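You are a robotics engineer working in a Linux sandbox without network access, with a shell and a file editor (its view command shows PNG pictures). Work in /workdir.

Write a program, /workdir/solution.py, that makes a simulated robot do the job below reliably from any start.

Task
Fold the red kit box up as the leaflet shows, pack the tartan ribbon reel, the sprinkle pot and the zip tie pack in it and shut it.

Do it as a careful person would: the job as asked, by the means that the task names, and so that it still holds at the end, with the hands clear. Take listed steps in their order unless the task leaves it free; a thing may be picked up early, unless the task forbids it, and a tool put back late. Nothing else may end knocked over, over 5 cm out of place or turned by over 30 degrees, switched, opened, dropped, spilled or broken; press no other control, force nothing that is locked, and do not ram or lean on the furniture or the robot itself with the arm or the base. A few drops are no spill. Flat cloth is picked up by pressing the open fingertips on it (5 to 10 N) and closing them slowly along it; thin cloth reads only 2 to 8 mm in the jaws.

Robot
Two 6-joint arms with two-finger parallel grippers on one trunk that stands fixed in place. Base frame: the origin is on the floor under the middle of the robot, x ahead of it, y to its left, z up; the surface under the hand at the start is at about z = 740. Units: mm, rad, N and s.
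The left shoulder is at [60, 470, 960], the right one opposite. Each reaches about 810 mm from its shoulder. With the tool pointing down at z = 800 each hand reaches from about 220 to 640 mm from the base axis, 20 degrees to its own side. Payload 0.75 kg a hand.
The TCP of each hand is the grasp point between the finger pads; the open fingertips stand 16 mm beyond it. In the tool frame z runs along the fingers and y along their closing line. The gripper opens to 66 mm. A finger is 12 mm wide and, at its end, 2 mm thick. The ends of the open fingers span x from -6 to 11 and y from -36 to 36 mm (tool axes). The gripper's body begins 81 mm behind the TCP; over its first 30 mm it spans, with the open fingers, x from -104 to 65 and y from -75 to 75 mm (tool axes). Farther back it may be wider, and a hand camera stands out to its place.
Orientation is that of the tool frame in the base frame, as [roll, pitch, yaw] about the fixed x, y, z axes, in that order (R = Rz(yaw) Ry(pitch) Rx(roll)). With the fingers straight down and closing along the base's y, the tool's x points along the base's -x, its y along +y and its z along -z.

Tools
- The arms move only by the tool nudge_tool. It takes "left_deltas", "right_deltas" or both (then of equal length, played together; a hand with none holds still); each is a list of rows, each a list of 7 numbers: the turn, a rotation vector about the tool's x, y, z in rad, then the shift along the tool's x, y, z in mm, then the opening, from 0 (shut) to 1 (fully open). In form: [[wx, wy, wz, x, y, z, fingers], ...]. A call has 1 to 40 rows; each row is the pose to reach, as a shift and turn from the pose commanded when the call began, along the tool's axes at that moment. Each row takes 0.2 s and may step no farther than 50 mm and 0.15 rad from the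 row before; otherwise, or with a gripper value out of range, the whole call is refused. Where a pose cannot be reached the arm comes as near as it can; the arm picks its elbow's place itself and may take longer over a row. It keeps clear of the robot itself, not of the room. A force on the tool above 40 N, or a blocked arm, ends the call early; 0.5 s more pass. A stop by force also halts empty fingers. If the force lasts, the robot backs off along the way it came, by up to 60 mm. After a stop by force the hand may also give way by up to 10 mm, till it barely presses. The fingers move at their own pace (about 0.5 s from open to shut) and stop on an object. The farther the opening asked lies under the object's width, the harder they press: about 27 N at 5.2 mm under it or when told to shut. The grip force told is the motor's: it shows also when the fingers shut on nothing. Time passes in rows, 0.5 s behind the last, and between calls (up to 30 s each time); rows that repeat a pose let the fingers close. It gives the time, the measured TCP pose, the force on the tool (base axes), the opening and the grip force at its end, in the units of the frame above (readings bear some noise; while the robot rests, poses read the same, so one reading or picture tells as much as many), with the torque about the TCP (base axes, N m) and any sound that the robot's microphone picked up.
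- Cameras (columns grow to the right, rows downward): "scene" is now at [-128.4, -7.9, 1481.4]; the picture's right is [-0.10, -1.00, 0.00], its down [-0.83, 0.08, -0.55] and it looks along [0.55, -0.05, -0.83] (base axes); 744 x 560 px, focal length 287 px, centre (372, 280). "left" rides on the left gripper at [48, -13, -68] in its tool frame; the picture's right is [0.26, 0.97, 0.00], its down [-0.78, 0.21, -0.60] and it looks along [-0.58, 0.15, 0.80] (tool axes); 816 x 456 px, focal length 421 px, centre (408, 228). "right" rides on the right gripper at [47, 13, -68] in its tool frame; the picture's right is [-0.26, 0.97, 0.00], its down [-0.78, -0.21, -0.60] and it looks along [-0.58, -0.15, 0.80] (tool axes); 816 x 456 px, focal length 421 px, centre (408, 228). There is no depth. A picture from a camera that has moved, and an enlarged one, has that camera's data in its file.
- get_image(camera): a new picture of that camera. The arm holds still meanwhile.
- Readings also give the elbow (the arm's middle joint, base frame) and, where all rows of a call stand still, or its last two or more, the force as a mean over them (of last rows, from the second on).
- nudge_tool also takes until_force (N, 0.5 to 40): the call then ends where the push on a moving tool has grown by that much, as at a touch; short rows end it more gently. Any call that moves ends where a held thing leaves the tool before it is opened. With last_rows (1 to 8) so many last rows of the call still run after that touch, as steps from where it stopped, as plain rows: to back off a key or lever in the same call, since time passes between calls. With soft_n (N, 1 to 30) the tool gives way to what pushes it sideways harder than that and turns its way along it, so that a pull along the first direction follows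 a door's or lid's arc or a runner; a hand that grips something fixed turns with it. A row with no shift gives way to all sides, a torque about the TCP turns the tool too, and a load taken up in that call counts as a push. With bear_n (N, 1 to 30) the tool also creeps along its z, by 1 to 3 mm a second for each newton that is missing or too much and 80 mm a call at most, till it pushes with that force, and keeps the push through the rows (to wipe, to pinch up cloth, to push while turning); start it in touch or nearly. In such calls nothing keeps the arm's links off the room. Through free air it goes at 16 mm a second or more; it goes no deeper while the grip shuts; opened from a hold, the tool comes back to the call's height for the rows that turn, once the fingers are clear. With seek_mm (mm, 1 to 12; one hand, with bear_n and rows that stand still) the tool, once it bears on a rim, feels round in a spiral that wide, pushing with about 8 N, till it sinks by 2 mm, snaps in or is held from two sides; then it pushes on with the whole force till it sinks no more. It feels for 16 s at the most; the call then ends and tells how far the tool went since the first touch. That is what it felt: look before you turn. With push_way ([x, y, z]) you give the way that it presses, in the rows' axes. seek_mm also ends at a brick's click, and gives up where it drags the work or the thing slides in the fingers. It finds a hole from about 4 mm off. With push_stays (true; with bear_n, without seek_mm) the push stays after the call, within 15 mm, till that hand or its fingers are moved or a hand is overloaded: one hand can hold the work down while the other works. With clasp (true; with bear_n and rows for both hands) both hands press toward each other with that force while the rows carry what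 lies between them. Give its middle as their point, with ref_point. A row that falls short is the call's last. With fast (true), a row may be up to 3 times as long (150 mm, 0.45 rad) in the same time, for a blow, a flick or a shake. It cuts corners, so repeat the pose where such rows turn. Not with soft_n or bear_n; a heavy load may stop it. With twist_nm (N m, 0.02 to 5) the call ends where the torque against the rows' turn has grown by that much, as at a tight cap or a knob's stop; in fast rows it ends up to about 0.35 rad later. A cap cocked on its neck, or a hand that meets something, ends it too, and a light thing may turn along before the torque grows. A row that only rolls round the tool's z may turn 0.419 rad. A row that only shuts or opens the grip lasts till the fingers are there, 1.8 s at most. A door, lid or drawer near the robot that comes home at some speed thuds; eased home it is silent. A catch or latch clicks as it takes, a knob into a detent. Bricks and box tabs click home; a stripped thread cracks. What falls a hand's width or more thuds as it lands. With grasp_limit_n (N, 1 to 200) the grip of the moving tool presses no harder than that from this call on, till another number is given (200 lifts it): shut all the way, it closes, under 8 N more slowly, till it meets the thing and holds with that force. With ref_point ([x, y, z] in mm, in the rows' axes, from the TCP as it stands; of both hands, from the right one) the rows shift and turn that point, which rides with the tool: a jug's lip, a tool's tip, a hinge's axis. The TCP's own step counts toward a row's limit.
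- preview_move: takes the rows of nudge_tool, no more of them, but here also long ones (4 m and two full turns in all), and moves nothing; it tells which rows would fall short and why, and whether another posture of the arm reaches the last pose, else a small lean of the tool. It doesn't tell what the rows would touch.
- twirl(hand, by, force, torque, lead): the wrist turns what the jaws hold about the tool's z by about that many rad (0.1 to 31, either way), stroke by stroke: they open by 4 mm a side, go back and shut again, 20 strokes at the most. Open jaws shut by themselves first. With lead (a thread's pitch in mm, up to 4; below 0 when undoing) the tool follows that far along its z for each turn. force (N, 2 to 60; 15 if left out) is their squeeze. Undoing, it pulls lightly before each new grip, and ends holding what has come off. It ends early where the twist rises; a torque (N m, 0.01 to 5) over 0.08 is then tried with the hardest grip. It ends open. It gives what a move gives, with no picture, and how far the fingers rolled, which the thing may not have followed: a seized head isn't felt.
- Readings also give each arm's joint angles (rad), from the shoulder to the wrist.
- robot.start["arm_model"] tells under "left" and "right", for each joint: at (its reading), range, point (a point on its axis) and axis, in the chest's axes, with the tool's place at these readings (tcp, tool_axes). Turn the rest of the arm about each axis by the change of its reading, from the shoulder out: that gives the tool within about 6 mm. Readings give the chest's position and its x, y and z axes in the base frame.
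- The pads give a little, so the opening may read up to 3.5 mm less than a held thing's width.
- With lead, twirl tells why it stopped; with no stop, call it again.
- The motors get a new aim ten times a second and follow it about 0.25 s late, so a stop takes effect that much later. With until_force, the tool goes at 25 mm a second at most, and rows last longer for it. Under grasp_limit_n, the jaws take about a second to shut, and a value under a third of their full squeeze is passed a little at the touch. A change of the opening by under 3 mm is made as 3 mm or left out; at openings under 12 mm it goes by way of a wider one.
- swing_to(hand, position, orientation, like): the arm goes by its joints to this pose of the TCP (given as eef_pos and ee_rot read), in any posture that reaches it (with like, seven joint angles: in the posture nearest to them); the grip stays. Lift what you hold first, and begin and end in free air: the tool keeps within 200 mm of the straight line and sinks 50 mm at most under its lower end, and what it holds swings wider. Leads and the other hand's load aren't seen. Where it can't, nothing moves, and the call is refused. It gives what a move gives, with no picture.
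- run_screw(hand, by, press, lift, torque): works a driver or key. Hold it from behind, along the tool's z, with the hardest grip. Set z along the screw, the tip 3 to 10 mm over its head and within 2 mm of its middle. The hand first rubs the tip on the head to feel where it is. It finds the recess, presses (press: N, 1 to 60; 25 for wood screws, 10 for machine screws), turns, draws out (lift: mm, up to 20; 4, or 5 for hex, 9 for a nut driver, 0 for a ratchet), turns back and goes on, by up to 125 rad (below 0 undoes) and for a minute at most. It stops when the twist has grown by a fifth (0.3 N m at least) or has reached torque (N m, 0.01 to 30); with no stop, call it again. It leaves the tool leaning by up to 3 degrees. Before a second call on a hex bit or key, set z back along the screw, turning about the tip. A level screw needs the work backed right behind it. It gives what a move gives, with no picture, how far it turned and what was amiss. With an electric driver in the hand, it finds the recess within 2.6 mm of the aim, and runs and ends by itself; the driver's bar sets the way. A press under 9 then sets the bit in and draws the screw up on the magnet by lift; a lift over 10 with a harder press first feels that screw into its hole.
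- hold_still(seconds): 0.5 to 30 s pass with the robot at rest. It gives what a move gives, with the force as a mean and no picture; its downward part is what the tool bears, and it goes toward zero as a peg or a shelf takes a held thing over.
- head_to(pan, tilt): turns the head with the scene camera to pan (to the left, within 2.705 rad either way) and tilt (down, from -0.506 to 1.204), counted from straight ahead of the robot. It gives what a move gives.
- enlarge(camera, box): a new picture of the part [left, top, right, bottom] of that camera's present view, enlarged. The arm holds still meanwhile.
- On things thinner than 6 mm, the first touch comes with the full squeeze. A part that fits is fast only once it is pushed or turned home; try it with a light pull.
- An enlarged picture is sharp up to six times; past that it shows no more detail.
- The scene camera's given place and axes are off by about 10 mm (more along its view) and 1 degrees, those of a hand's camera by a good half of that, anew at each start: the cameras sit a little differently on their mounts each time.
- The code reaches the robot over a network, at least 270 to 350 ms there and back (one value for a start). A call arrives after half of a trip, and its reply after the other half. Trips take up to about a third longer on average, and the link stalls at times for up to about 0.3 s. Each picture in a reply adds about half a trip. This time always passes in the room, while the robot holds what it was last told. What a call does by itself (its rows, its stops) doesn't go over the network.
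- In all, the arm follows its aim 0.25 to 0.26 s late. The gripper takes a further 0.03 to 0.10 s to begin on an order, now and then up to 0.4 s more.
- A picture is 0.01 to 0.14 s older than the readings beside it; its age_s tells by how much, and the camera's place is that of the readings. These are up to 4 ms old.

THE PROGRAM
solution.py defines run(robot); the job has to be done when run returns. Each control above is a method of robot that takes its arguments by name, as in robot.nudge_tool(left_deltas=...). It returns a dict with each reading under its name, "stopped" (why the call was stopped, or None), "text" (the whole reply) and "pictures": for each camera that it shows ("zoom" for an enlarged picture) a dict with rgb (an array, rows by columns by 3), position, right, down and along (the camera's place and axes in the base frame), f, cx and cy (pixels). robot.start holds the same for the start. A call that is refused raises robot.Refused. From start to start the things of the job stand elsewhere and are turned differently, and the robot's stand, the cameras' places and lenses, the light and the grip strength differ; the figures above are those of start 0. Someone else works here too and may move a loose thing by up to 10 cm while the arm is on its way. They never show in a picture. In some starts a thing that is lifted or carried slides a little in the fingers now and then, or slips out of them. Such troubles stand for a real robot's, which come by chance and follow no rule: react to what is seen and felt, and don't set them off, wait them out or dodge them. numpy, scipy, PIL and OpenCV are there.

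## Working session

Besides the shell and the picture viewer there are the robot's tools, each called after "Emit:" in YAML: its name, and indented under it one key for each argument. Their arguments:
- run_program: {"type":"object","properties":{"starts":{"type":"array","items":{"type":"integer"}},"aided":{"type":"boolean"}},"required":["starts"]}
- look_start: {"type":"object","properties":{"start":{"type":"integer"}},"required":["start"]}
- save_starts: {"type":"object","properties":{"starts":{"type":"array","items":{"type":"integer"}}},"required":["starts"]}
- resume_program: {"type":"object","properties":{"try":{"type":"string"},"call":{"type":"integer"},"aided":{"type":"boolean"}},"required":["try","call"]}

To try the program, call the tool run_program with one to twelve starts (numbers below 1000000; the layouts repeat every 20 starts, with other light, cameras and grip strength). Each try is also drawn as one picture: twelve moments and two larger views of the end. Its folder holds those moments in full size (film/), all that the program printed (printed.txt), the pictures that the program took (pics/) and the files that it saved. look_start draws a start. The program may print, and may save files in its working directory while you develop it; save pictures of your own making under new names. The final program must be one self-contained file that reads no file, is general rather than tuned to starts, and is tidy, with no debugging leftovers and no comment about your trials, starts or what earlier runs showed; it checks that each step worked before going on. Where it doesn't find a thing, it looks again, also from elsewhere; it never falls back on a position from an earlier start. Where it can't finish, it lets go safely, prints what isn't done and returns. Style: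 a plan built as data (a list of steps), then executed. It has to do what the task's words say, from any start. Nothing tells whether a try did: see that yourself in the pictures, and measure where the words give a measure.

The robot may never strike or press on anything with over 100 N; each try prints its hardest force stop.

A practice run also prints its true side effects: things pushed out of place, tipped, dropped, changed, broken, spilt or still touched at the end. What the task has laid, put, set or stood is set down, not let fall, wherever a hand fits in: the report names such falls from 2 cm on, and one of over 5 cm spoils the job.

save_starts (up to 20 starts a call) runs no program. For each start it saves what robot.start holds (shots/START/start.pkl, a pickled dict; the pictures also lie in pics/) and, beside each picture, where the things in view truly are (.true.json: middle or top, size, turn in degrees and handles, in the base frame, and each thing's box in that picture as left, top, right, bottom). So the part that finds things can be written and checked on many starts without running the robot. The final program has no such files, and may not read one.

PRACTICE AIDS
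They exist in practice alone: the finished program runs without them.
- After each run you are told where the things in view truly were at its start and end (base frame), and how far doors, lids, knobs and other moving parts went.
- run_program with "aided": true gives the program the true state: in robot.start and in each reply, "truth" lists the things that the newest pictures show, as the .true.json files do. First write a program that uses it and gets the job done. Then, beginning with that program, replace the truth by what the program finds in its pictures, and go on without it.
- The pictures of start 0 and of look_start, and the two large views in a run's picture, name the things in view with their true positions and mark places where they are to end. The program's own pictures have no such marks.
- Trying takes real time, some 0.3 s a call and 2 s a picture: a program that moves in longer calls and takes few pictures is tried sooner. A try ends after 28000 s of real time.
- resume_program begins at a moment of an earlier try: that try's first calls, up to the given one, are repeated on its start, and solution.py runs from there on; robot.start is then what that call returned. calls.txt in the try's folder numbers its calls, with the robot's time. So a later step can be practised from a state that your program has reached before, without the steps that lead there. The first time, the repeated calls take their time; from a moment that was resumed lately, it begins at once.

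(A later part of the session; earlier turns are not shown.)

Emit:
run_program:
  starts: [140,141,142,143,144,145,146,147,148,149]
  aided: true

```text
start 140: the program ran to its end; ended at 1114 s after 377 calls; force stops 0; side effects: none; picture: runs/120_start140/film.png
truly, at the start (base frame, mm): red kit box middle [321.0, -69.0, 741.0], turned 160.0 degrees; tartan ribbon reel middle [605.0, 260.0, 756.0], turned 91.0 degrees; red kit box inside top [321.0, -71.0, 743.0], turned 160.0 degrees; sprinkle pot middle [520.0, 258.0, 757.0], turned 91.0 degrees; zip tie pack middle [435.0, 256.0, 754.0], turned 91.0 degrees; towel middle [430.0, 433.0, 761.0], its own corners [[564.0, 447.0, 742.0], [491.0, 495.0, 741.0], [295.0, 369.0, 763.0], [421.0, 448.0, 783.0]], 21% lying open; trims tray middle [515.0, 258.0, 746.0], turned 91.0 degrees; red kit box right side middle [206.0, -28.0, 741.0], turned to 0.0 degrees (shut 90.0, open 0.0); red kit box inner wall middle [383.0, 105.0, 741.0], turned to 0.0 degrees (shut 90.0, open 0.0); red kit box back wall middle [279.0, -189.0, 741.0], turned to -0.0 degrees (shut 90.0, open 0.0); red kit box front wall middle [364.0, 51.0, 741.0], turned to -0.0 degrees (shut 90.0, open 0.0); red kit box wall top middle [374.0, 78.0, 741.0], turned to -0.0 degrees (shut 90.0, open 0.0); red kit box left side middle [436.0, -110.0, 741.0], turned to 0.0 degrees (shut 90.0, open 0.0); red kit box right front ear middle [249.0, 92.0, 741.0], turned to -0.0 degrees (shut 90.0, open 0.0); red kit box left back ear middle [394.0, -229.0, 741.0], turned to 0.0 degrees (shut 90.0, open 0.0); red kit box left front ear middle [479.0, 10.0, 741.0], turned to -0.0 degrees (shut 90.0, open 0.0)
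truly, at the end (base frame, mm): red kit box middle [341.0, -67.0, 741.0], turned -177.0 degrees; tartan ribbon reel middle [375.0, -106.0, 755.0], turned 46.0 degrees; zip tie pack middle [299.0, -75.0, 753.0], turned 93.0 degrees; towel middle [430.0, 433.0, 761.0], its own corners [[564.0, 447.0, 742.0], [491.0, 495.0, 741.0], [295.0, 369.0, 763.0], [421.0, 448.0, 783.0]], 21% lying open; red t-shirt middle [474.0, -703.0, 772.0], its own corners (two of the hem, then the upper outer ends) [[470.0, -624.0, 741.0], [478.0, -696.0, 741.0], [376.0, -752.0, 741.0], [551.0, -648.0, 741.0]], the middle of its top edge [451.0, -787.0, 745.0], 21% lying open; trims tray middle [515.0, 258.0, 746.0], turned 91.0 degrees
truly, parts that move: red kit box right side turns from 90 (shut) to 0 (open) degrees: 0 at the start, 0 to 155.2 on the way, 90 at the end; red kit box inner wall turns from 90 (shut) to 0 (open) degrees: 0 at the start, 0 to 102.8 on the way, 90 at the end; red kit box back wall turns from 90 (shut) to 0 (open) degrees: -0 at the start, -0.1 to 90.5 on the way, 87.7 at the end; red kit box front wall turns from 90 (shut) to 0 (open) degrees: -0 at the start, -0 to 90.1 on the way, 89.4 at the end; red kit box wall top turns from 90 (shut) to 0 (open) degrees: -0 at the start, -0.1 to 96.8 on the way, 89.2 at the end; red kit box left side turns from 90 (shut) to 0 (open) degrees: 0 at the start, 0 to 161.8 on the way, 91.5 at the end; red kit box right front ear turns from 90 (shut) to 0 (open) degrees: -0 at the start, -55.2 to 128.9 on the way, 89.6 at the end; red kit box left back ear turns from 90 (shut) to 0 (open) degrees: 0 at the start, -76.9 to 135.9 on the way, 91 at the end

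start 141: the program ran to its end; ended at 1226 s after 422 calls; force stops 0; side effects: none; picture: runs/120_start141/film.png
truly, at the start (base frame, mm): red kit box middle [410.0, -230.0, 741.0], turned 165.0 degrees; tartan ribbon reel middle [326.0, 133.0, 756.0], turned -88.0 degrees; red kit box inside top [410.0, -231.0, 743.0], turned 165.0 degrees; sprinkle pot middle [411.0, 136.0, 757.0], turned -88.0 degrees; zip tie pack middle [496.0, 140.0, 754.0], turned -88.0 degrees; trims tray middle [416.0, 137.0, 746.0], turned -88.0 degrees; red kit box right side middle [292.0, -199.0, 741.0], turned to 0.0 degrees (shut 90.0, open 0.0); red kit box front wall middle [442.0, -107.0, 741.0], turned to -0.0 degrees (shut 90.0, open 0.0); red kit box right front ear middle [324.0, -76.0, 741.0], turned to -0.0 degrees (shut 90.0, open 0.0); red kit box wall top middle [449.0, -79.0, 741.0], turned to -0.0 degrees (shut 90.0, open 0.0); red kit box back wall middle [378.0, -353.0, 741.0], turned to -0.0 degrees (shut 90.0, open 0.0); red kit box right back ear middle [260.0, -322.0, 741.0], turned to 0.0 degrees (shut 90.0, open 0.0); red kit box left side middle [528.0, -261.0, 741.0], turned to 0.0 degrees (shut 90.0, open 0.0); red kit box inner wall middle [456.0, -51.0, 741.0], turned to 0.0 degrees (shut 90.0, open 0.0); red kit box left front ear middle [560.0, -137.0, 741.0], turned to -0.0 degrees (shut 90.0, open 0.0); towel middle [480.0, 333.0, 761.0], its own corners [[614.0, 348.0, 742.0], [541.0, 395.0, 741.0], [345.0, 269.0, 763.0], [470.0, 348.0, 783.0]], 21% lying open
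truly, at the end (base frame, mm): red kit box middle [333.0, -64.0, 741.0], turned -177.0 degrees; tartan ribbon reel middle [366.0, -90.0, 755.0], turned -159.0 degrees; zip tie pack middle [290.0, -69.0, 753.0], turned -86.0 degrees; towel middle [480.0, 333.0, 761.0], its own corners [[614.0, 348.0, 742.0], [541.0, 395.0, 741.0], [345.0, 269.0, 763.0], [470.0, 348.0, 783.0]], 21% lying open; red t-shirt middle [525.0, -803.0, 772.0], its own corners (two of the hem, then the upper outer ends) [[520.0, -724.0, 741.0], [528.0, -796.0, 741.0], [426.0, -852.0, 741.0], [602.0, -748.0, 741.0]], the middle of its top edge [502.0, -887.0, 745.0], 21% lying open; trims tray middle [416.0, 137.0, 746.0], turned -88.0 degrees
truly, parts that move: red kit box right side turns from 90 (shut) to 0 (open) degrees: 0 at the start, 0 to 160.3 on the way, 90 at the end; red kit box front wall turns from 90 (shut) to 0 (open) degrees: -0 at the start, -0 to 89.9 on the way, 89.4 at the end; red kit box right front ear turns from 90 (shut) to 0 (open) degrees: -0 at the start, -72.2 to 115.4 on the way, 89.6 at the end; red kit box wall top turns from 90 (shut) to 0 (open) degrees: -0 at the start, -0.1 to 96.7 on the way, 90.1 at the end; red kit box back wall turns from 90 (shut) to 0 (open) degrees: -0 at the start, -0.2 to 90.6 on the way, 87.9 at the end; red kit box right back ear turns from 90 (shut) to 0 (open) degrees: 0 at the start, -72.6 to 122 on the way, 91.7 at the end; red kit box left side turns from 90 (shut) to 0 (open) degrees: 0 at the start, 0 to 162.6 on the way, 90.4 at the end; red kit box inner wall turns from 90 (shut) to 0 (open) degrees: 0 at the start, 0 to 109.2 on the way, 89.1 at the end

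start 142: the program ran to its end; ended at 1182 s after 401 calls; force stops 0; side effects: none; picture: runs/120_start142/film.png
truly, at the start (base frame, mm): red kit box middle [318.0, -115.0, 741.0], turned -163.0 degrees; tartan ribbon reel middle [550.0, 256.0, 756.0], turned 93.0 degrees; red kit box inside top [319.0, -117.0, 743.0], turned -163.0 degrees; sprinkle pot middle [465.0, 251.0, 757.0], turned 93.0 degrees; zip tie pack middle [380.0, 246.0, 754.0], turned 93.0 degrees; trims tray middle [460.0, 251.0, 746.0], turned 93.0 degrees; towel middle [430.0, 433.0, 761.0], its own corners [[564.0, 448.0, 742.0], [491.0, 495.0, 741.0], [295.0, 369.0, 763.0], [420.0, 448.0, 783.0]], 21% lying open; red kit box front wall middle [282.0, 7.0, 741.0], turned to -0.0 degrees (shut 90.0, open 0.0); red kit box wall top middle [274.0, 34.0, 741.0], turned to -0.0 degrees (shut 90.0, open 0.0); red kit box inner wall middle [266.0, 62.0, 741.0], turned to 0.0 degrees (shut 90.0, open 0.0); red kit box right side middle [201.0, -150.0, 741.0], turned to 0.0 degrees (shut 90.0, open 0.0); red kit box left front ear middle [399.0, 42.0, 741.0], turned to -0.0 degrees (shut 90.0, open 0.0); red kit box left side middle [436.0, -81.0, 741.0], turned to 0.0 degrees (shut 90.0, open 0.0); red kit box back wall middle [355.0, -237.0, 741.0], turned to -0.0 degrees (shut 90.0, open 0.0); red kit box right back ear middle [237.0, -272.0, 741.0], turned to 0.0 degrees (shut 90.0, open 0.0); red kit box left back ear middle [471.0, -202.0, 741.0], turned to 0.0 degrees (shut 90.0, open 0.0)
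truly, at the end (base frame, mm): red kit box middle [334.0, -68.0, 741.0], turned -178.0 degrees; tartan ribbon reel middle [364.0, -104.0, 755.0], turned 20.0 degrees; zip tie pack middle [291.0, -70.0, 753.0], turned 92.0 degrees; towel middle [430.0, 433.0, 761.0], its own corners [[564.0, 448.0, 742.0], [491.0, 495.0, 741.0], [295.0, 369.0, 763.0], [420.0, 448.0, 783.0]], 21% lying open; red t-shirt middle [475.0, -703.0, 772.0], its own corners (two of the hem, then the upper outer ends) [[470.0, -624.0, 741.0], [478.0, -696.0, 741.0], [376.0, -752.0, 741.0], [552.0, -648.0, 741.0]], the middle of its top edge [452.0, -787.0, 745.0], 21% lying open; trims tray middle [460.0, 251.0, 746.0], turned 93.0 degrees
truly, parts that move: red kit box front wall turns from 90 (shut) to 0 (open) degrees: -0 at the start, -0.1 to 90.3 on the way, 89.4 at the end; red kit box wall top turns from 90 (shut) to 0 (open) degrees: -0 at the start, -0.1 to 91.2 on the way, 88.7 at the end; red kit box inner wall turns from 90 (shut) to 0 (open) degrees: 0 at the start, 0 to 109.3 on the way, 90.5 at the end; red kit box right side turns from 90 (shut) to 0 (open) degrees: 0 at the start, 0 to 158 on the way, 90 at the end; red kit box left front ear turns from 90 (shut) to 0 (open) degrees: -0 at the start, -77.3 to 137.6 on the way, 89.6 at the end; red kit box left side turns from 90 (shut) to 0 (open) degrees: 0 at the start, 0 to 161.9 on the way, 90.3 at the end; red kit box back wall turns from 90 (shut) to 0 (open) degrees: -0 at the start, -0.1 to 90.5 on the way, 87.7 at the end; red kit box right back ear turns from 90 (shut) to 0 (open) degrees: 0 at the start, -65.1 to 144.5 on the way, 89.9 at the end

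start 143: the program ran to its end; ended at 1327 s after 469 calls; force stops 1, the hardest at 40 N; side effects: none; picture: runs/120_start143/film.png
truly, at the start (base frame, mm): red kit box middle [358.0, -177.0, 741.0], turned 163.0 degrees; tartan ribbon reel middle [312.0, 148.0, 756.0], turned -91.0 degrees; red kit box inside top [358.0, -179.0, 743.0], turned 163.0 degrees; sprinkle pot middle [397.0, 147.0, 757.0], turned -91.0 degrees; zip tie pack middle [482.0, 145.0, 754.0], turned -91.0 degrees; red kit box right side middle [242.0, -141.0, 741.0], turned to 0.0 degrees (shut 90.0, open 0.0); red kit box front wall middle [396.0, -56.0, 741.0], turned to -0.0 degrees (shut 90.0, open 0.0); trims tray middle [402.0, 147.0, 746.0], turned -91.0 degrees; red kit box right front ear middle [280.0, -20.0, 741.0], turned to -0.0 degrees (shut 90.0, open 0.0); red kit box wall top middle [405.0, -28.0, 741.0], turned to -0.0 degrees (shut 90.0, open 0.0); red kit box back wall middle [321.0, -299.0, 741.0], turned to -0.0 degrees (shut 90.0, open 0.0); red kit box right back ear middle [204.0, -263.0, 741.0], turned to 0.0 degrees (shut 90.0, open 0.0); red kit box left side middle [475.0, -214.0, 741.0], turned to 0.0 degrees (shut 90.0, open 0.0); red kit box inner wall middle [413.0, -1.0, 741.0], turned to 0.0 degrees (shut 90.0, open 0.0); red kit box left front ear middle [513.0, -92.0, 741.0], turned to -0.0 degrees (shut 90.0, open 0.0); red kit box left back ear middle [438.0, -335.0, 741.0], turned to 0.0 degrees (shut 90.0, open 0.0)
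truly, at the end (base frame, mm): red kit box middle [358.0, -84.0, 741.0], turned -178.0 degrees; tartan ribbon reel middle [390.0, -115.0, 755.0], turned -39.0 degrees; zip tie pack middle [316.0, -88.0, 753.0], turned -88.0 degrees; towel middle [480.0, 333.0, 761.0], its own corners [[614.0, 347.0, 742.0], [541.0, 395.0, 741.0], [345.0, 269.0, 763.0], [471.0, 348.0, 783.0]], 21% lying open; red t-shirt middle [524.0, -803.0, 772.0], its own corners (two of the hem, then the upper outer ends) [[520.0, -724.0, 741.0], [528.0, -796.0, 741.0], [426.0, -852.0, 741.0], [601.0, -748.0, 741.0]], the middle of its top edge [501.0, -887.0, 745.0], 21% lying open; trims tray middle [402.0, 147.0, 746.0], turned -91.0 degrees; red kit box back wall middle [362.0, -186.0, 767.0], turned to 87.7 degrees (shut 90.0, open 0.0)
truly, parts that move: red kit box right side turns from 90 (shut) to 0 (open) degrees: 0 at the start, 0 to 159.3 on the way, 90.1 at the end; red kit box front wall turns from 90 (shut) to 0 (open) degrees: -0 at the start, -0 to 90 on the way, 89.4 at the end; red kit box right front ear turns from 90 (shut) to 0 (open) degrees: -0 at the start, -68.9 to 135.3 on the way, 89.6 at the end; red kit box wall top turns from 90 (shut) to 0 (open) degrees: -0 at the start, -0.2 to 97.1 on the way, 90.5 at the end; red kit box back wall turns from 90 (shut) to 0 (open) degrees: -0 at the start, -0.1 to 90.6 on the way, 87.7 at the end; red kit box right back ear turns from 90 (shut) to 0 (open) degrees: 0 at the start, -69.3 to 107.8 on the way, 89.5 at the end; red kit box left side turns from 90 (shut) to 0 (open) degrees: 0 at the start, 0 to 162.6 on the way, 91.5 at the end; red kit box inner wall turns from 90 (shut) to 0 (open) degrees: 0 at the start, -0.1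 to 108 on the way, 88.7 at the end
Trying to fold the left back ear: the hands find no postures for it.
Trying to raise the front wall: a hand was blocked.

start 144: the program ran to its end; ended at 1181 s after 428 calls; force stops 0; side effects: none; picture: runs/120_start144/film.png
truly, at the start (base frame, mm): red kit box middle [290.0, -155.0, 741.0], turned 166.0 degrees; tartan ribbon reel middle [506.0, 190.0, 756.0], turned 96.0 degrees; red kit box inside top [290.0, -156.0, 743.0], turned 166.0 degrees; sprinkle pot middle [422.0, 181.0, 757.0], turned 96.0 degrees; zip tie pack middle [337.0, 172.0, 754.0], turned 96.0 degrees; trims tray middle [417.0, 180.0, 746.0], turned 96.0 degrees; towel middle [430.0, 383.0, 761.0], its own corners [[564.0, 398.0, 742.0], [491.0, 445.0, 741.0], [295.0, 319.0, 763.0], [420.0, 398.0, 783.0]], 21% lying open; red kit box inner wall middle [336.0, 24.0, 741.0], turned to 0.0 degrees (shut 90.0, open 0.0); red kit box wall top middle [329.0, -3.0, 741.0], turned to -0.0 degrees (shut 90.0, open 0.0); red kit box front wall middle [322.0, -31.0, 741.0], turned to -0.0 degrees (shut 90.0, open 0.0); red kit box right front ear middle [203.0, -1.0, 741.0], turned to -0.0 degrees (shut 90.0, open 0.0); red kit box left side middle [409.0, -185.0, 741.0], turned to 0.0 degrees (shut 90.0, open 0.0); red kit box left front ear middle [440.0, -61.0, 741.0], turned to -0.0 degrees (shut 90.0, open 0.0); red kit box back wall middle [259.0, -278.0, 741.0], turned to -0.0 degrees (shut 90.0, open 0.0); red kit box left back ear middle [377.0, -307.0, 741.0], turned to 0.0 degrees (shut 90.0, open 0.0); leaflet middle [622.0, -225.0, 873.0], turned -83.0 degrees
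truly, at the end (base frame, mm): red kit box middle [359.0, -88.0, 741.0], turned -180.0 degrees; tartan ribbon reel middle [387.0, -117.0, 755.0], turned 128.0 degrees; zip tie pack middle [316.0, -91.0, 753.0], turned 90.0 degrees; towel middle [430.0, 383.0, 761.0], its own corners [[564.0, 398.0, 742.0], [491.0, 445.0, 741.0], [295.0, 319.0, 763.0], [420.0, 398.0, 783.0]], 21% lying open; red t-shirt middle [475.0, -753.0, 772.0], its own corners (two of the hem, then the upper outer ends) [[470.0, -674.0, 741.0], [478.0, -746.0, 741.0], [376.0, -802.0, 741.0], [552.0, -698.0, 741.0]], the middle of its top edge [452.0, -837.0, 745.0], 21% lying open; trims tray middle [417.0, 180.0, 746.0], turned 96.0 degrees; red kit box back wall middle [360.0, -191.0, 767.0], turned to 87.6 degrees (shut 90.0, open 0.0); red kit box right back ear middle [292.0, -187.0, 767.0], turned to 89.5 degrees (shut 90.0, open 0.0)
truly, parts that move: red kit box inner wall turns from 90 (shut) to 0 (open) degrees: 0 at the start, -1.3 to 106.2 on the way, 90.4 at the end; red kit box wall top turns from 90 (shut) to 0 (open) degrees: -0 at the start, -0.1 to 97 on the way, 88.8 at the end; red kit box front wall turns from 90 (shut) to 0 (open) degrees: -0 at the start, -0 to 90.3 on the way, 89.5 at the end; red kit box right front ear turns from 90 (shut) to 0 (open) degrees: -0 at the start, -52.1 to 140 on the way, 89.6 at the end; red kit box left side turns from 90 (shut) to 0 (open) degrees: 0 at the start, 0 to 162.3 on the way, 91.4 at the end; red kit box left front ear turns from 90 (shut) to 0 (open) degrees: -0 at the start, -78.4 to 102.7 on the way, 89.6 at the end; red kit box back wall turns from 90 (shut) to 0 (open) degrees: -0 at the start, -0.2 to 90.5 on the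 way, 87.6 at the end; red kit box left back ear turns from 90 (shut) to 0 (open) degrees: 0 at the start, -78.5 to 138.5 on the way, 89.5 at the end
Trying to fold the left front ear: the hands find no postures for it.
Trying to raise the front wall: the hands find no postures for it.

start 145: the program did not end by itself; ended at 111 s after 56 calls; force stops 0; side effects: none; picture: runs/120_start145/film.png
truly, at the start (base frame, mm): red kit box middle [428.0, -118.0, 741.0], turned -174.0 degrees; tartan ribbon reel middle [328.0, 184.0, 756.0], turned -83.0 degrees; red kit box inside top [429.0, -120.0, 743.0], turned -174.0 degrees; sprinkle pot middle [412.0, 195.0, 757.0], turned -83.0 degrees; zip tie pack middle [497.0, 206.0, 754.0], turned -83.0 degrees; trims tray middle [417.0, 195.0, 746.0], turned -83.0 degrees; red kit box right side middle [307.0, -131.0, 741.0], turned to 0.0 degrees (shut 90.0, open 0.0); red kit box inner wall middle [409.0, 66.0, 741.0], turned to 0.0 degrees (shut 90.0, open 0.0); red kit box back wall middle [442.0, -245.0, 741.0], turned to -0.0 degrees (shut 90.0, open 0.0); red kit box right back ear middle [320.0, -257.0, 741.0], turned to 0.0 degrees (shut 90.0, open 0.0); red kit box wall top middle [412.0, 37.0, 741.0], turned to -0.0 degrees (shut 90.0, open 0.0); red kit box front wall middle [415.0, 9.0, 741.0], turned to -0.0 degrees (shut 90.0, open 0.0); red kit box left side middle [550.0, -105.0, 741.0], turned to 0.0 degrees (shut 90.0, open 0.0); red kit box right front ear middle [294.0, -4.0, 741.0], turned to -0.0 degrees (shut 90.0, open 0.0); red kit box left back ear middle [563.0, -231.0, 741.0], turned to 0.0 degrees (shut 90.0, open 0.0); red kit box left front ear middle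 [536.0, 22.0, 741.0], turned to -0.0 degrees (shut 90.0, open 0.0)
truly, at the end (base frame, mm): red kit box middle [428.0, -118.0, 741.0], turned -174.0 degrees; tartan ribbon reel middle [328.0, 184.0, 756.0], turned -83.0 degrees; red kit box inside top [429.0, -120.0, 743.0], turned -174.0 degrees; sprinkle pot middle [412.0, 195.0, 757.0], turned -83.0 degrees; zip tie pack middle [497.0, 206.0, 754.0], turned -83.0 degrees; red kit box lid flap middle [467.0, -483.0, 741.0], turned to 0.0 degrees (shut 90.0, open 0.0); red kit box right lid wing middle [343.0, -381.0, 741.0], turned to 0.0 degrees (shut 90.0, open 0.0); towel middle [530.0, 383.0, 761.0], its own corners [[664.0, 397.0, 742.0], [591.0, 445.0, 741.0], [395.0, 319.0, 763.0], [521.0, 398.0, 783.0]], 21% lying open; red kit box lid middle [455.0, -366.0, 741.0], turned to 0.0 degrees (shut 90.0, open 0.0); red t-shirt middle [574.0, -753.0, 772.0], its own corners (two of the hem, then the upper outer ends) [[570.0, -674.0, 741.0], [578.0, -746.0, 741.0], [476.0, -802.0, 741.0], [651.0, -698.0, 741.0]], the middle of its top edge [551.0, -837.0, 745.0], 21% lying open; trims tray middle [417.0, 195.0, 746.0], turned -83.0 degrees; red kit box right back ear middle [320.0, -257.0, 741.0], turned to 0.0 degrees (shut 90.0, open 0.0); red kit box left lid wing middle [567.0, -358.0, 741.0], turned to 0.0 degrees (shut 90.0, open 0.0); red kit box back wall middle [442.0, -245.0, 741.0], turned to -0.0 degrees (shut 90.0, open 0.0)
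truly, parts that move: red kit box right side turns from 90 (shut) to 0 (open) degrees: 0 at the start, 0 to 0 on the way, 0 at the end; red kit box inner wall turns from 90 (shut) to 0 (open) degrees: 0 at the start, 0 to 0 on the way, 0 at the end; red kit box back wall turns from 90 (shut) to 0 (open) degrees: -0 at the start, -0 to -0 on the way, -0 at the end; red kit box right back ear turns from 90 (shut) to 0 (open) degrees: 0 at the start, 0 to 0 on the way, 0 at the end; red kit box wall top turns from 90 (shut) to 0 (open) degrees: -0 at the start, -0 to -0 on the way, -0 at the end; red kit box front wall turns from 90 (shut) to 0 (open) degrees: -0 at the start, -0 to -0 on the way, -0 at the end; red kit box left side turns from 90 (shut) to 0 (open) degrees: 0 at the start, 0 to 0 on the way, 0 at the end; red kit box right front ear turns from 90 (shut) to 0 (open) degrees: -0 at the start, -0 to -0 on the way, -0 at the end

start 146: the program ran to its end; ended at 1138 s after 396 calls; force stops 0; side effects: none; picture: runs/120_start146/film.png
truly, at the start (base frame, mm): red kit box middle [360.0, -143.0, 741.0], turned 159.0 degrees; tartan ribbon reel middle [325.0, 176.0, 756.0], turned -96.0 degrees; red kit box inside top [359.0, -144.0, 743.0], turned 159.0 degrees; sprinkle pot middle [409.0, 167.0, 757.0], turned -96.0 degrees; zip tie pack middle [494.0, 159.0, 754.0], turned -96.0 degrees; trims tray middle [414.0, 167.0, 746.0], turned -96.0 degrees; red kit box inner wall middle [426.0, 29.0, 741.0], turned to 0.0 degrees (shut 90.0, open 0.0); red kit box wall top middle [416.0, 3.0, 741.0], turned to -0.0 degrees (shut 90.0, open 0.0); red kit box right front ear middle [292.0, 20.0, 741.0], turned to -0.0 degrees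 (shut 90.0, open 0.0); red kit box front wall middle [406.0, -24.0, 741.0], turned to -0.0 degrees (shut 90.0, open 0.0); towel middle [430.0, 383.0, 761.0], its own corners [[564.0, 398.0, 742.0], [491.0, 445.0, 741.0], [295.0, 319.0, 763.0], [420.0, 398.0, 783.0]], 21% lying open; red kit box right side middle [246.0, -99.0, 741.0], turned to 0.0 degrees (shut 90.0, open 0.0); red kit box left front ear middle [520.0, -68.0, 741.0], turned to -0.0 degrees (shut 90.0, open 0.0); red kit box back wall middle [314.0, -262.0, 741.0], turned to -0.0 degrees (shut 90.0, open 0.0); red kit box left side middle [474.0, -187.0, 741.0], turned to 0.0 degrees (shut 90.0, open 0.0); red kit box left back ear middle [428.0, -305.0, 741.0], turned to 0.0 degrees (shut 90.0, open 0.0)
truly, at the end (base frame, mm): red kit box middle [351.0, -88.0, 741.0], turned -180.0 degrees; tartan ribbon reel middle [382.0, -122.0, 755.0], turned -50.0 degrees; zip tie pack middle [310.0, -96.0, 753.0], turned -89.0 degrees; towel middle [430.0, 383.0, 761.0], its own corners [[564.0, 398.0, 742.0], [491.0, 445.0, 741.0], [295.0, 319.0, 763.0], [420.0, 398.0, 783.0]], 21% lying open; red t-shirt middle [475.0, -753.0, 772.0], its own corners (two of the hem, then the upper outer ends) [[470.0, -674.0, 741.0], [478.0, -746.0, 741.0], [376.0, -802.0, 741.0], [552.0, -698.0, 741.0]], the middle of its top edge [452.0, -837.0, 745.0], 21% lying open; trims tray middle [414.0, 167.0, 746.0], turned -96.0 degrees; red kit box back wall middle [352.0, -191.0, 767.0], turned to 87.7 degrees (shut 90.0, open 0.0); red kit box right back ear middle [284.0, -187.0, 767.0], turned to 89.5 degrees (shut 90.0, open 0.0)
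truly, parts that move: red kit box inner wall turns from 90 (shut) to 0 (open) degrees: 0 at the start, 0 to 109 on the way, 90.1 at the end; red kit box wall top turns from 90 (shut) to 0 (open) degrees: -0 at the start, -0.1 to 97 on the way, 89.3 at the end; red kit box right front ear turns from 90 (shut) to 0 (open) degrees: -0 at the start, -45 to 142.2 on the way, 89.6 at the end; red kit box front wall turns from 90 (shut) to 0 (open) degrees: -0 at the start, -0 to 90.3 on the way, 89.5 at the end; red kit box right side turns from 90 (shut) to 0 (open) degrees: 0 at the start, 0 to 152.2 on the way, 90.1 at the end; red kit box left front ear turns from 90 (shut) to 0 (open) degrees: -0 at the start, -78.8 to 98.6 on the way, 89.6 at the end; red kit box back wall turns from 90 (shut) to 0 (open) degrees: -0 at the start, -0 to 90.5 on the way, 87.7 at the end; red kit box left side turns from 90 (shut) to 0 (open) degrees: 0 at the start, 0 to 162.7 on the way, 91.5 at the end

start 147: the program ran to its end; ended at 1105 s after 387 calls; force stops 0; side effects: none; picture: runs/120_start147/film.png
truly, at the start (base frame, mm): red kit box middle [400.0, -136.0, 741.0], turned -180.0 degrees; tartan ribbon reel middle [294.0, 230.0, 756.0], turned -84.0 degrees; red kit box inside top [400.0, -137.0, 743.0], turned -180.0 degrees; sprinkle pot middle [378.0, 239.0, 757.0], turned -84.0 degrees; zip tie pack middle [463.0, 249.0, 754.0], turned -84.0 degrees; trims tray middle [383.0, 240.0, 746.0], turned -84.0 degrees; towel middle [480.0, 433.0, 761.0], its own corners [[614.0, 447.0, 742.0], [541.0, 495.0, 741.0], [345.0, 369.0, 763.0], [471.0, 448.0, 783.0]], 21% lying open; red kit box right front ear middle [278.0, -9.0, 741.0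], turned to -0.0 degrees (shut 90.0, open 0.0); red kit box right side middle [278.0, -136.0, 741.0], turned to 0.0 degrees (shut 90.0, open 0.0); red kit box front wall middle [400.0, -8.0, 741.0], turned to -0.0 degrees (shut 90.0, open 0.0); red kit box wall top middle [399.0, 20.0, 741.0], turned to -0.0 degrees (shut 90.0, open 0.0); red kit box inner wall middle [399.0, 49.0, 741.0], turned to 0.0 degrees (shut 90.0, open 0.0); red kit box right back ear middle [278.0, -263.0, 741.0], turned to 0.0 degrees (shut 90.0, open 0.0); red kit box back wall middle [400.0, -263.0, 741.0], turned to -0.0 degrees (shut 90.0, open 0.0); red kit box left front ear middle [522.0, -8.0, 741.0], turned to -0.0 degrees (shut 90.0, open 0.0); red kit box left side middle [522.0, -135.0, 741.0], turned to 0.0 degrees (shut 90.0, open 0.0)
truly, at the end (base frame, mm): red kit box middle [331.0, -73.0, 741.0], turned -179.0 degrees; tartan ribbon reel middle [363.0, -105.0, 755.0], turned -40.0 degrees; zip tie pack middle [290.0, -93.0, 753.0], turned -89.0 degrees; towel middle [480.0, 433.0, 761.0], its own corners [[614.0, 447.0, 742.0], [541.0, 495.0, 741.0], [345.0, 369.0, 763.0], [471.0, 448.0, 783.0]], 21% lying open; red t-shirt middle [524.0, -703.0, 772.0], its own corners (two of the hem, then the upper outer ends) [[520.0, -624.0, 741.0], [528.0, -696.0, 741.0], [426.0, -752.0, 741.0], [601.0, -648.0, 741.0]], the middle of its top edge [501.0, -787.0, 745.0], 21% lying open; trims tray middle [383.0, 240.0, 746.0], turned -84.0 degrees
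truly, parts that move: red kit box right front ear turns from 90 (shut) to 0 (open) degrees: -0 at the start, -54.7 to 148.7 on the way, 89.6 at the end; red kit box right side turns from 90 (shut) to 0 (open) degrees: 0 at the start, 0 to 154.9 on the way, 90.2 at the end; red kit box front wall turns from 90 (shut) to 0 (open) degrees: -0 at the start, -0 to 89.7 on the way, 89.4 at the end; red kit box wall top turns from 90 (shut) to 0 (open) degrees: -0 at the start, -0.2 to 97.1 on the way, 90.3 at the end; red kit box inner wall turns from 90 (shut) to 0 (open) degrees: 0 at the start, -1.6 to 99.6 on the way, 88.9 at the end; red kit box right back ear turns from 90 (shut) to 0 (open) degrees: 0 at the start, -55.1 to 138.9 on the way, 89.5 at the end; red kit box back wall turns from 90 (shut) to 0 (open) degrees: -0 at the start, -0 to 90.5 on the way, 87.7 at the end; red kit box left front ear turns from 90 (shut) to 0 (open) degrees: -0 at the start, -78.8 to 137.1 on the way, 89.6 at the end

start 148: the program ran to its end; ended at 1189 s after 403 calls; force stops 0; side effects: none; picture: runs/120_start148/film.png
truly, at the start (base frame, mm): red kit box middle [327.0, -245.0, 741.0], turned -177.0 degrees; tartan ribbon reel middle [508.0, 108.0, 756.0], turned 100.0 degrees; red kit box inside top [328.0, -247.0, 743.0], turned -177.0 degrees; sprinkle pot middle [424.0, 93.0, 757.0], turned 100.0 degrees; zip tie pack middle [340.0, 78.0, 754.0], turned 100.0 degrees; red kit box left side middle [449.0, -238.0, 741.0], turned to 0.0 degrees (shut 90.0, open 0.0); trims tray middle [419.0, 92.0, 746.0], turned 100.0 degrees; red kit box back wall middle [334.0, -372.0, 741.0], turned to -0.0 degrees (shut 90.0, open 0.0); red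 kit box front wall middle [321.0, -118.0, 741.0], turned to -0.0 degrees (shut 90.0, open 0.0); red kit box right side middle [205.0, -252.0, 741.0], turned to 0.0 degrees (shut 90.0, open 0.0); red kit box inner wall middle [317.0, -61.0, 741.0], turned to 0.0 degrees (shut 90.0, open 0.0); red kit box wall top middle [319.0, -89.0, 741.0], turned to -0.0 degrees (shut 90.0, open 0.0); red kit box left back ear middle [456.0, -365.0, 741.0], turned to 0.0 degrees (shut 90.0, open 0.0); red kit box left front ear middle [442.0, -111.0, 741.0], turned to -0.0 degrees (shut 90.0, open 0.0); red kit box right back ear middle [213.0, -378.0, 741.0], turned to 0.0 degrees (shut 90.0, open 0.0); leaflet middle [652.0, -277.0, 873.0], turned -84.0 degrees
truly, at the end (base frame, mm): red kit box middle [306.0, -126.0, 741.0], turned -177.0 degrees; tartan ribbon reel middle [338.0, -155.0, 755.0], turned 134.0 degrees; zip tie pack middle [264.0, -134.0, 753.0], turned 93.0 degrees; towel middle [430.0, 283.0, 761.0], its own corners [[564.0, 297.0, 742.0], [491.0, 345.0, 741.0], [295.0, 219.0, 763.0], [421.0, 298.0, 783.0]], 21% lying open; red t-shirt middle [474.0, -853.0, 772.0], its own corners (two of the hem, then the upper outer ends) [[470.0, -774.0, 741.0], [478.0, -846.0, 741.0], [376.0, -902.0, 741.0], [551.0, -798.0, 741.0]], the middle of its top edge [451.0, -937.0, 745.0], 21% lying open; red kit box back wall middle [311.0, -229.0, 767.0], turned to 87.7 degrees (shut 90.0, open 0.0); red kit box left back ear middle [378.0, -221.0, 766.0], turned to 89.5 degrees (shut 90.0, open 0.0); red kit box right back ear middle [243.0, -228.0, 767.0], turned to 89.5 degrees (shut 90.0, open 0.0)
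truly, parts that move: red kit box left side turns from 90 (shut) to 0 (open) degrees: 0 at the start, 0 to 162.7 on the way, 91.5 at the end; red kit box back wall turns from 90 (shut) to 0 (open) degrees: -0 at the start, -0.1 to 90.5 on the way, 87.7 at the end; red kit box front wall turns from 90 (shut) to 0 (open) degrees: -0 at the start, -0 to 89.9 on the way, 89.5 at the end; red kit box right side turns from 90 (shut) to 0 (open) degrees: 0 at the start, 0 to 155.4 on the way, 90.1 at the end; red kit box inner wall turns from 90 (shut) to 0 (open) degrees: 0 at the start, 0 to 108.6 on the way, 94.8 at the end; red kit box wall top turns from 90 (shut) to 0 (open) degrees: -0 at the start, -0.1 to 96.9 on the way, 84.4 at the end; red kit box left back ear turns from 90 (shut) to 0 (open) degrees: 0 at the start, -78.8 to 157.6 on the way, 89.5 at the end; red kit box left front ear turns from 90 (shut) to 0 (open) degrees: -0 at the start, -78.8 to 154.1 on the way, 89.6 at the end
Trying to fold the left front ear: the hands find no postures for it.

start 149: the program ran to its end; ended at 1197 s after 420 calls; force stops 0; side effects: none; picture: runs/120_start149/film.png
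truly, at the start (base frame, mm): red kit box middle [407.0, -102.0, 741.0], turned -148.0 degrees; tartan ribbon reel middle [326.0, 212.0, 756.0], turned -97.0 degrees; red kit box inside top [408.0, -104.0, 743.0], turned -148.0 degrees; sprinkle pot middle [411.0, 201.0, 757.0], turned -97.0 degrees; zip tie pack middle [495.0, 191.0, 754.0], turned -97.0 degrees; red kit box right front ear middle [236.0, -59.0, 741.0], turned to -0.0 degrees (shut 90.0, open 0.0); red kit box inner wall middle [309.0, 54.0, 741.0], turned to 0.0 degrees (shut 90.0, open 0.0); red kit box right side middle [304.0, -167.0, 741.0], turned to 0.0 degrees (shut 90.0, open 0.0); trims tray middle [415.0, 201.0, 746.0], turned -97.0 degrees; red kit box wall top middle [324.0, 30.0, 741.0], turned to -0.0 degrees (shut 90.0, open 0.0); red kit box front wall middle [340.0, 5.0, 741.0], turned to -0.0 degrees (shut 90.0, open 0.0); red kit box left front ear middle [443.0, 70.0, 741.0], turned to -0.0 degrees (shut 90.0, open 0.0); red kit box right back ear middle [372.0, -275.0, 741.0], turned to 0.0 degrees (shut 90.0, open 0.0); red kit box back wall middle [475.0, -210.0, 741.0], turned to -0.0 degrees (shut 90.0, open 0.0); red kit box left side middle [511.0, -37.0, 741.0], turned to 0.0 degrees (shut 90.0, open 0.0); towel middle [530.0, 383.0, 761.0], its own corners [[664.0, 397.0, 742.0], [591.0, 445.0, 741.0], [395.0, 319.0, 763.0], [521.0, 398.0, 783.0]], 21% lying open
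truly, at the end (base frame, mm): red kit box middle [332.0, -66.0, 741.0], turned -178.0 degrees; tartan ribbon reel middle [365.0, -106.0, 755.0], turned -154.0 degrees; sprinkle pot middle [357.0, -29.0, 756.0], turned -180.0 degrees; zip tie pack middle [291.0, -73.0, 753.0], turned -88.0 degrees; towel middle [530.0, 383.0, 761.0], its own corners [[664.0, 397.0, 742.0], [591.0, 445.0, 741.0], [395.0, 319.0, 763.0], [521.0, 398.0, 783.0]], 21% lying open; red t-shirt middle [574.0, -753.0, 772.0], its own corners (two of the hem, then the upper outer ends) [[570.0, -674.0, 741.0], [578.0, -746.0, 741.0], [476.0, -802.0, 741.0], [651.0, -698.0, 741.0]], the middle of its top edge [551.0, -837.0, 745.0], 21% lying open; trims tray middle [415.0, 200.0, 746.0], turned -97.0 degrees
truly, parts that move: red kit box right front ear turns from 90 (shut) to 0 (open) degrees: -0 at the start, -49.3 to 147.6 on the way, 89.6 at the end; red kit box inner wall turns from 90 (shut) to 0 (open) degrees: 0 at the start, 0 to 108.9 on the way, 91.7 at the end; red kit box right side turns from 90 (shut) to 0 (open) degrees: 0 at the start, 0 to 153.4 on the way, 90 at the end; red kit box wall top turns from 90 (shut) to 0 (open) degrees: -0 at the start, -0.1 to 94.9 on the way, 87.5 at the end; red kit box front wall turns from 90 (shut) to 0 (open) degrees: -0 at the start, -0 to 90 on the way, 89.4 at the end; red kit box left front ear turns from 90 (shut) to 0 (open) degrees: -0 at the start, -77.8 to 97.1 on the way, 89.6 at the end; red kit box right back ear turns from 90 (shut) to 0 (open) degrees: 0 at the start, -49.7 to 118.2 on the way, 90.3 at the end; red kit box back wall turns from 90 (shut) to 0 (open) degrees: -0 at the start, -0.1 to 90.6 on the way, 87.7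 at the end
```

```bash
cd /workdir; mkdir -p dev/keep/src_120 && cp src/*.py dev/keep/src_120/; ls -la runs/120_start145; cat runs/120_start145/printed.txt; cat runs/120_start145/log.txt; tail -5 runs/120_start145/calls.txt; tail -4 runs/120_start145/detail.txt; for r in runs/120_*; do echo "$(basename $r): $(grep -E 'try [1-9]' $r/log.txt | sed -E 's/ call.*//; s/FOLD THE //; s/ try /:/' | tr 'A-Z' 'a-z' | tr '\n' ',') $(grep -E '^END' $r/log.txt)"; done
```

```text
total 1288
drwxr-xr-x   4 agent agent    4096 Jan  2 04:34 .
drwxr-xr-x 195 agent agent    4096 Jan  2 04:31 ..
-rw-r--r--   1 agent agent    1139 Jan  1  1970 calls.txt
-rw-r--r--   1 agent agent    2002 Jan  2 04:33 detail.txt
drwxr-xr-x   2 agent agent    4096 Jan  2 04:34 film
-rw-r--r--   1 agent agent 1166938 Jan  1  1970 film.png
-rw-r--r--   1 agent agent     315 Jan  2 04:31 log.txt
drwxr-xr-x   2 agent agent    4096 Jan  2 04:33 pics
-rw-r--r--   1 agent agent       0 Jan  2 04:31 printed.txt
-rw-r--r--   1 agent agent  112899 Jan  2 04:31 solution.py
-rw-r--r--   1 agent agent    6713 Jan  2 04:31 state_0.pkl
FIND THE BLANK try 0 call 0 t 0
  spot 5 thing 621 -160 352.0 merit 1.00 
  spot 5 thing 394 186 6.3 merit 1.00 
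  spot 6 tartan 303 178 0.0 merit 0.97 err -24.7 -6.4 yaw 0 tilt 0
  spot 6 sprink 387 187 0.0 merit 1.00 err -24.7 -7.7 yaw 0 tilt 0
  spot 6 zip ti 471 198 97.8 merit 1.00 err -26.1 -7.8 yaw 1 tilt 0
52 101.0 s get_image
53 104.1 s nudge_tool
54 105.6 s hold_still
55 105.9 s get_image
56 110.5 s nudge_tool
51 hold t101
53 nudg t104 | l10 at 62 -193 80 short 1 -2 -0 push 0 0 0 F -4 13 -4 gap 40 grip 0.1
54 hold t106
56 nudg t110 | l17 at 9 -608 245 short 0 -0 -0 push 0 0 0 F -10 2 1 gap 40 grip 0.1
120_start140: right side:1, END 377 t 1114 cpu 74
120_start141: right side:1, END 422 t 1225 cpu 90
120_start142: right side:1, END 401 t 1181 cpu 87
120_start143: right side:1,left back ear:1,raise the front wall:1, END 469 t 1326 cpu 102
120_start144: left front ear:1,raise the front wall:1, END 428 t 1180 cpu 88
120_start145:  
120_start146: tuck the inner wall in:1, END 396 t 1138 cpu 70
120_start147: right side:1, END 387 t 1105 cpu 71
120_start148: left front ear:1, END 403 t 1188 cpu 119
120_start149: right side:1,pack the tartan ribbon reel:1, END 420 t 1196 cpu 77
```

```bash
cd /workdir && cat src/h_calib.py
```

```text
# ---------------------------------------------------------------------------- calibration

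Sighting = namedtuple('Sighting', 'view points pixels normals')
LOOSE = np.array([.03, .03, .06, 25, 25, 15])


def misfit(sighting, camera):
    view, points, pixels, normals = sighting
    return ((view.project(camera, points) - pixels) * normals).sum(1)


def finger_outline(view, mount, gap):
    """Points on the fingers' outline as their hand's camera sees it, and the way out of it."""
    points, normals = [], []
    for side in (1, -1):
        corners = np.array([(x, side * (gap / 2 + y), TIP_Z - d) for d in (0, 38)
                            for x in (TIP_X[0] - .365 * d, TIP_X[1] + .194 * d)
                            for y in (.103 * d - .19, 1.56 + .459 * d)])
        pixels = view.project(mount, corners)
        hull = cv2.convexHull(np.float32(pixels), returnPoints=False)[:, 0]
        for a, b in zip(hull, np.roll(hull, -1)):
            n = int(min(norm(pixels[b] - pixels[a]) / 3, 25)) * (min(a, b) < 4)
            normal = unit((pixels[b] - pixels[a])[::-1] * (1, -1))
            points += [corners[a] + (corners[b] - corners[a]) * (k + .5) / n for k in range(n)]
            normals += [normal * np.sign(normal @ (pixels[a] - pixels.mean(0)))] * n
    return np.array(points), np.array(normals)


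def finger_sighting(view, light, mount, gap, reach):
    points, normals = finger_outline(view, mount, gap)
    pixels = view.project(mount, points)
    across = sample(light, pixels[:, None]
                    + np.arange(-reach - 4, reach + 4.5)[:, None] * normals[:, None])
    good = (across[:, :-6] < 1) & (across[:, 6:] > np.maximum(across[:, :-6] + 0.3, 1))
    offset, found = peaks(across[:, 4:-2] - across[:, 2:-4], good, 4 * reach)
    found &= view.inside(pixels, reach)
    pixels = pixels + offset[:, None] * normals
    return Sighting(view, points[found], pixels[found], normals[found])


def fit_mount(arm, groups):
    """Finds how the camera truly sits on its hand, from groups of (view, opening).

    In the mean of the views with one opening, the dark fingers stand out from all else.
    """
    view, means = groups[0][0][0], []
    for group in groups:
        light = np.mean([v.rgb.max(2) for v, _ in group], 0)
        level = 0.8 * cv2.threshold(np.uint8(light), 0, 255, cv2.THRESH_OTSU)[0]
        means.append((light / level, np.mean([gap for _, gap in group])))
    shifts, merit = np.array(list(product(np.arange(-24, 25, 2.0), repeat=3))), 0
    for light, gap in means:
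        points, normals = finger_outline(view, arm.told_mount, gap)
        pixels = view.project(arm.told_mount, points - shifts[:, None] @ arm.told_mount[:3, :3].T)
        inner, outer = (np.clip(sample(light, pixels + d * normals), .7, 1.2) for d in (-7, 7))
        merit += (outer - inner).mean(1)
    x, spread = np.r_[NOTHING, shifts[np.argmax(merit)]], np.repeat((.012, 8), 3)
    for reach in (14, 6, 3):
        seen = [finger_sighting(view, light, arm.told_mount @ twist(x), gap, reach)
                for light, gap in means]

        def errors(x):
            return np.concatenate([misfit(s, arm.told_mount @ twist(x)) for s in seen] + [x / spread])
        x = least_squares(errors, x, x_scale=spread, loss='cauchy', f_scale=reach / 4).x
    arm.mount = arm.told_mount @ twist(x)


def fit_arms(job, sightings, rough):
    """Finds the blank's place and the arms' joint offsets from (hand, joints, sighting)."""
    spread = np.r_[15, 15, 1.7, np.tile([.02] * 6 + [.005, .005, .001, 2, 2, 1], 2)]

    def unpack(x):
        box = on_table(*(x[:3] + (rough[0, 3], rough[1, 3], heading(rough))))
        return box, {hand: (y[:6], twist(y[6:])) for hand, y in zip(SIGN, x[3:].reshape(2, 12))}

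    def errors(x):
        box, arms = unpack(x)
        return np.concatenate([
            misfit(s, inv(box) @ fk(hand, q + arms[hand][0]) @ arms[hand][1] @ job.arms[hand].mount)
            * np.sqrt(12 / len(s.points)) for hand, q, s in sightings] + [0.7 * x / spread])

    solution = least_squares(errors, 0 * spread, x_scale=spread, loss='soft_l1')
    job.box, arms = unpack(solution.x)
    for hand, arm in job.arms.items():
        arm.offsets, arm.tool = arms[hand]
    return np.sqrt((solution.fun ** 2).sum() / 12 / len(sightings))


def vantage_points(job, hand, count=8):
    """Varied poses from which the hand's camera sees much of the blank's outline."""
    random, room = np.random.default_rng(job.attempt), Room(job, job.box, least=35)
    outline, found = box_points(job.box, FLAT)[OUTLINE[3]], []
    for _ in range(6000):
        R = turn(UP, random.uniform(0, 360)) @ turn(X, random.uniform(0, 35))
        R = R @ turn(UP, random.uniform(0, 360)) @ DOWN
        T = pose(R, random.uniform((-130, -200, 70), (130, 200, 170)))
        seen = apply(inv(job.box @ T @ job.arms[hand].mount), outline)
        u, v = (seen[:, :2] / np.maximum(seen[:, 2:], 1)).T
        shown = (np.abs(u) < .95) & (v > -.53) & (v < np.where(np.abs(u) < .3, .53, -.28))
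        choice = shown.sum() > 28 and room.rate(Choice(0, hand, [Key(T, FULL_GAP)], None))
        if choice and choice.cost < 2.5 and margin(ik(hand, job.box @ shifted(T, 70 * UP))) > 0.2:
            found.append((job.box @ T, ik(hand, job.box @ T)))
            if len(found) == 60:
                break
    if len(found) < count:
        raise Stuck(f'the {hand} hand cannot look at the blank')
    known, chosen = np.eye(6) * 1e-3, []
    for _ in range(count):
        gains = [J.T @ J for J in (jacobian(hand, q) * np.repeat((1, .1), 3)[:, None]
                                   for _, q in found)]
        best = int(np.argmax([np.linalg.slogdet(known + gain)[1] for gain in gains]))
        known += gains[best]
        chosen.append(found.pop(best))
    return [T for T, _ in sorted(chosen, key=lambda pair: pair[1][5])]


def find_blank(job):
    """Finds the flat blank, turning the head if need be; gives its view and the camera over it."""
    pan, tilt = job.reply['head pan, tilt']
    for turned in (None, (0, 0.95), (0.5, 0.95), (-0.5, 0.95), (pan, tilt)):
        if turned:
            job.call('head_to', pan=float(turned[0]), tilt=float(turned[1]))
        for B in search(job.overview(), FLAT, (400, -100), range(0, 360, 5)):
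            view = job.zoom(box_points(B, FLAT), 12)
            fit = view.refine(inv(B) @ view.camera, FLAT, LOOSE, 0, (40, 24, 12, 6, 3, 3))
            if fit.share > 0.7:
                B = view.camera @ inv(fit.camera)
                job.box = on_table(B[0, 3], B[1, 3], heading(B))
                return view, fit.camera
    raise Stuck('the flat blank is not to be seen')


def set_scene_camera(job, view, over_box):
    """Corrects the scene camera so that it sees the blank where that is known to be."""
    correction = inv(view.camera) @ job.box @ over_box
    job.scene_mount = job.scene_mount @ correction
    job.scene.camera, view.camera = job.scene.camera @ correction, view.camera @ correction


def survey(job):
    """Finds the things around the box that hands and box have to keep clear of."""
    view = job.overview()
    job.things = {'platform': PLATFORM, **dict(enumerate(red_heaps(view, job.box)))}
    for name, shape, xs, ys, least in (('leaflet', LEAFLET, (430, 780), (-480, 230), 0.45),
                                       ('tray', TRAY, (260, 660), (-80, 480), 0.6)):
        spans = np.arange(*xs, 7.0), np.arange(*ys, 7.0), np.arange(-30, 31, 3.0)
        block, merit = spot_shape(view, shape, spans, (6, 3, 3))
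        if merit > least:
            job.things[name] = block
    spot_items(job, ITEMS, job.things['tray'].pose[:2, 3] if 'tray' in job.things else (420, 200))


def sight_blank(job, hand, joints, view, reaches):
    """The blank's outline in a hand camera's view, as a list of one sighting or none."""
    arm = job.arms[hand]
    camera = inv(job.box) @ fk(hand, joints + arm.offsets) @ arm.tool @ arm.mount
    fit = view.refine(camera, FLAT, 2 * LOOSE, 0, reaches)
    edges = view.match(view.edges(fit.camera, FLAT), 3)
    found = Sighting(view, edges.point, edges.pixel, edges.normal)
    return [(hand, joints, found)] * int(fit.share > 0.75)


def calibrate(job):
    """Finds the blank, and from its outline the errors of both arms and all three cameras."""
    for hand, arm in job.arms.items():
        arm.offsets, arm.tool = np.zeros(6), np.eye(4)
        job.swing(hand, PARKED[hand])
    view, over_box = find_blank(job)
    set_scene_camera(job, view, over_box)
    survey(job)
    rough, shots, sightings = job.box, [], []
    for hand in ('right', 'left'):
        fingers = []
        for k, T in enumerate(vantage_points(job, hand)):
            go(job, hand, T, 40 if k % 2 else FULL_GAP)
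            job.wait(0.6)
            shots.append((hand, job.joints(hand), job.hand_view(hand)))
            fingers.append((shots[-1][2], job.reading(hand, 'opening')))
        park(job, hand)
        fit_mount(job.arms[hand], (fingers[::2], fingers[1::2]))
    for shot in shots:
        sightings += sight_blank(job, *shot, (70, 45, 25, 12, 6, 4))
        if len(sightings) > 1:
            fit_arms(job, sightings, rough)
    sightings = sum((sight_blank(job, *shot, (16, 8, 4)) for shot in shots), [])
    if min(sum(seen[0] == hand for seen in sightings) for hand in SIGN) < 6:
        raise Stuck('a hand camera saw too little of it')
    error = fit_arms(job, sightings, rough)
    if max(norm(arm.tool[:3, 3]) for arm in job.arms.values()) > 6:
        raise Stuck('what the hand cameras saw does not fit together')
    set_scene_camera(job, view, over_box)
    before = job.box
    job.look()
    if count_steps(before, job.box, 2.5, 0.012) > 1 or error > 2.5:
        raise Moved('the blank did not lie still')
    job.calibrated = True
    survey(job)
```

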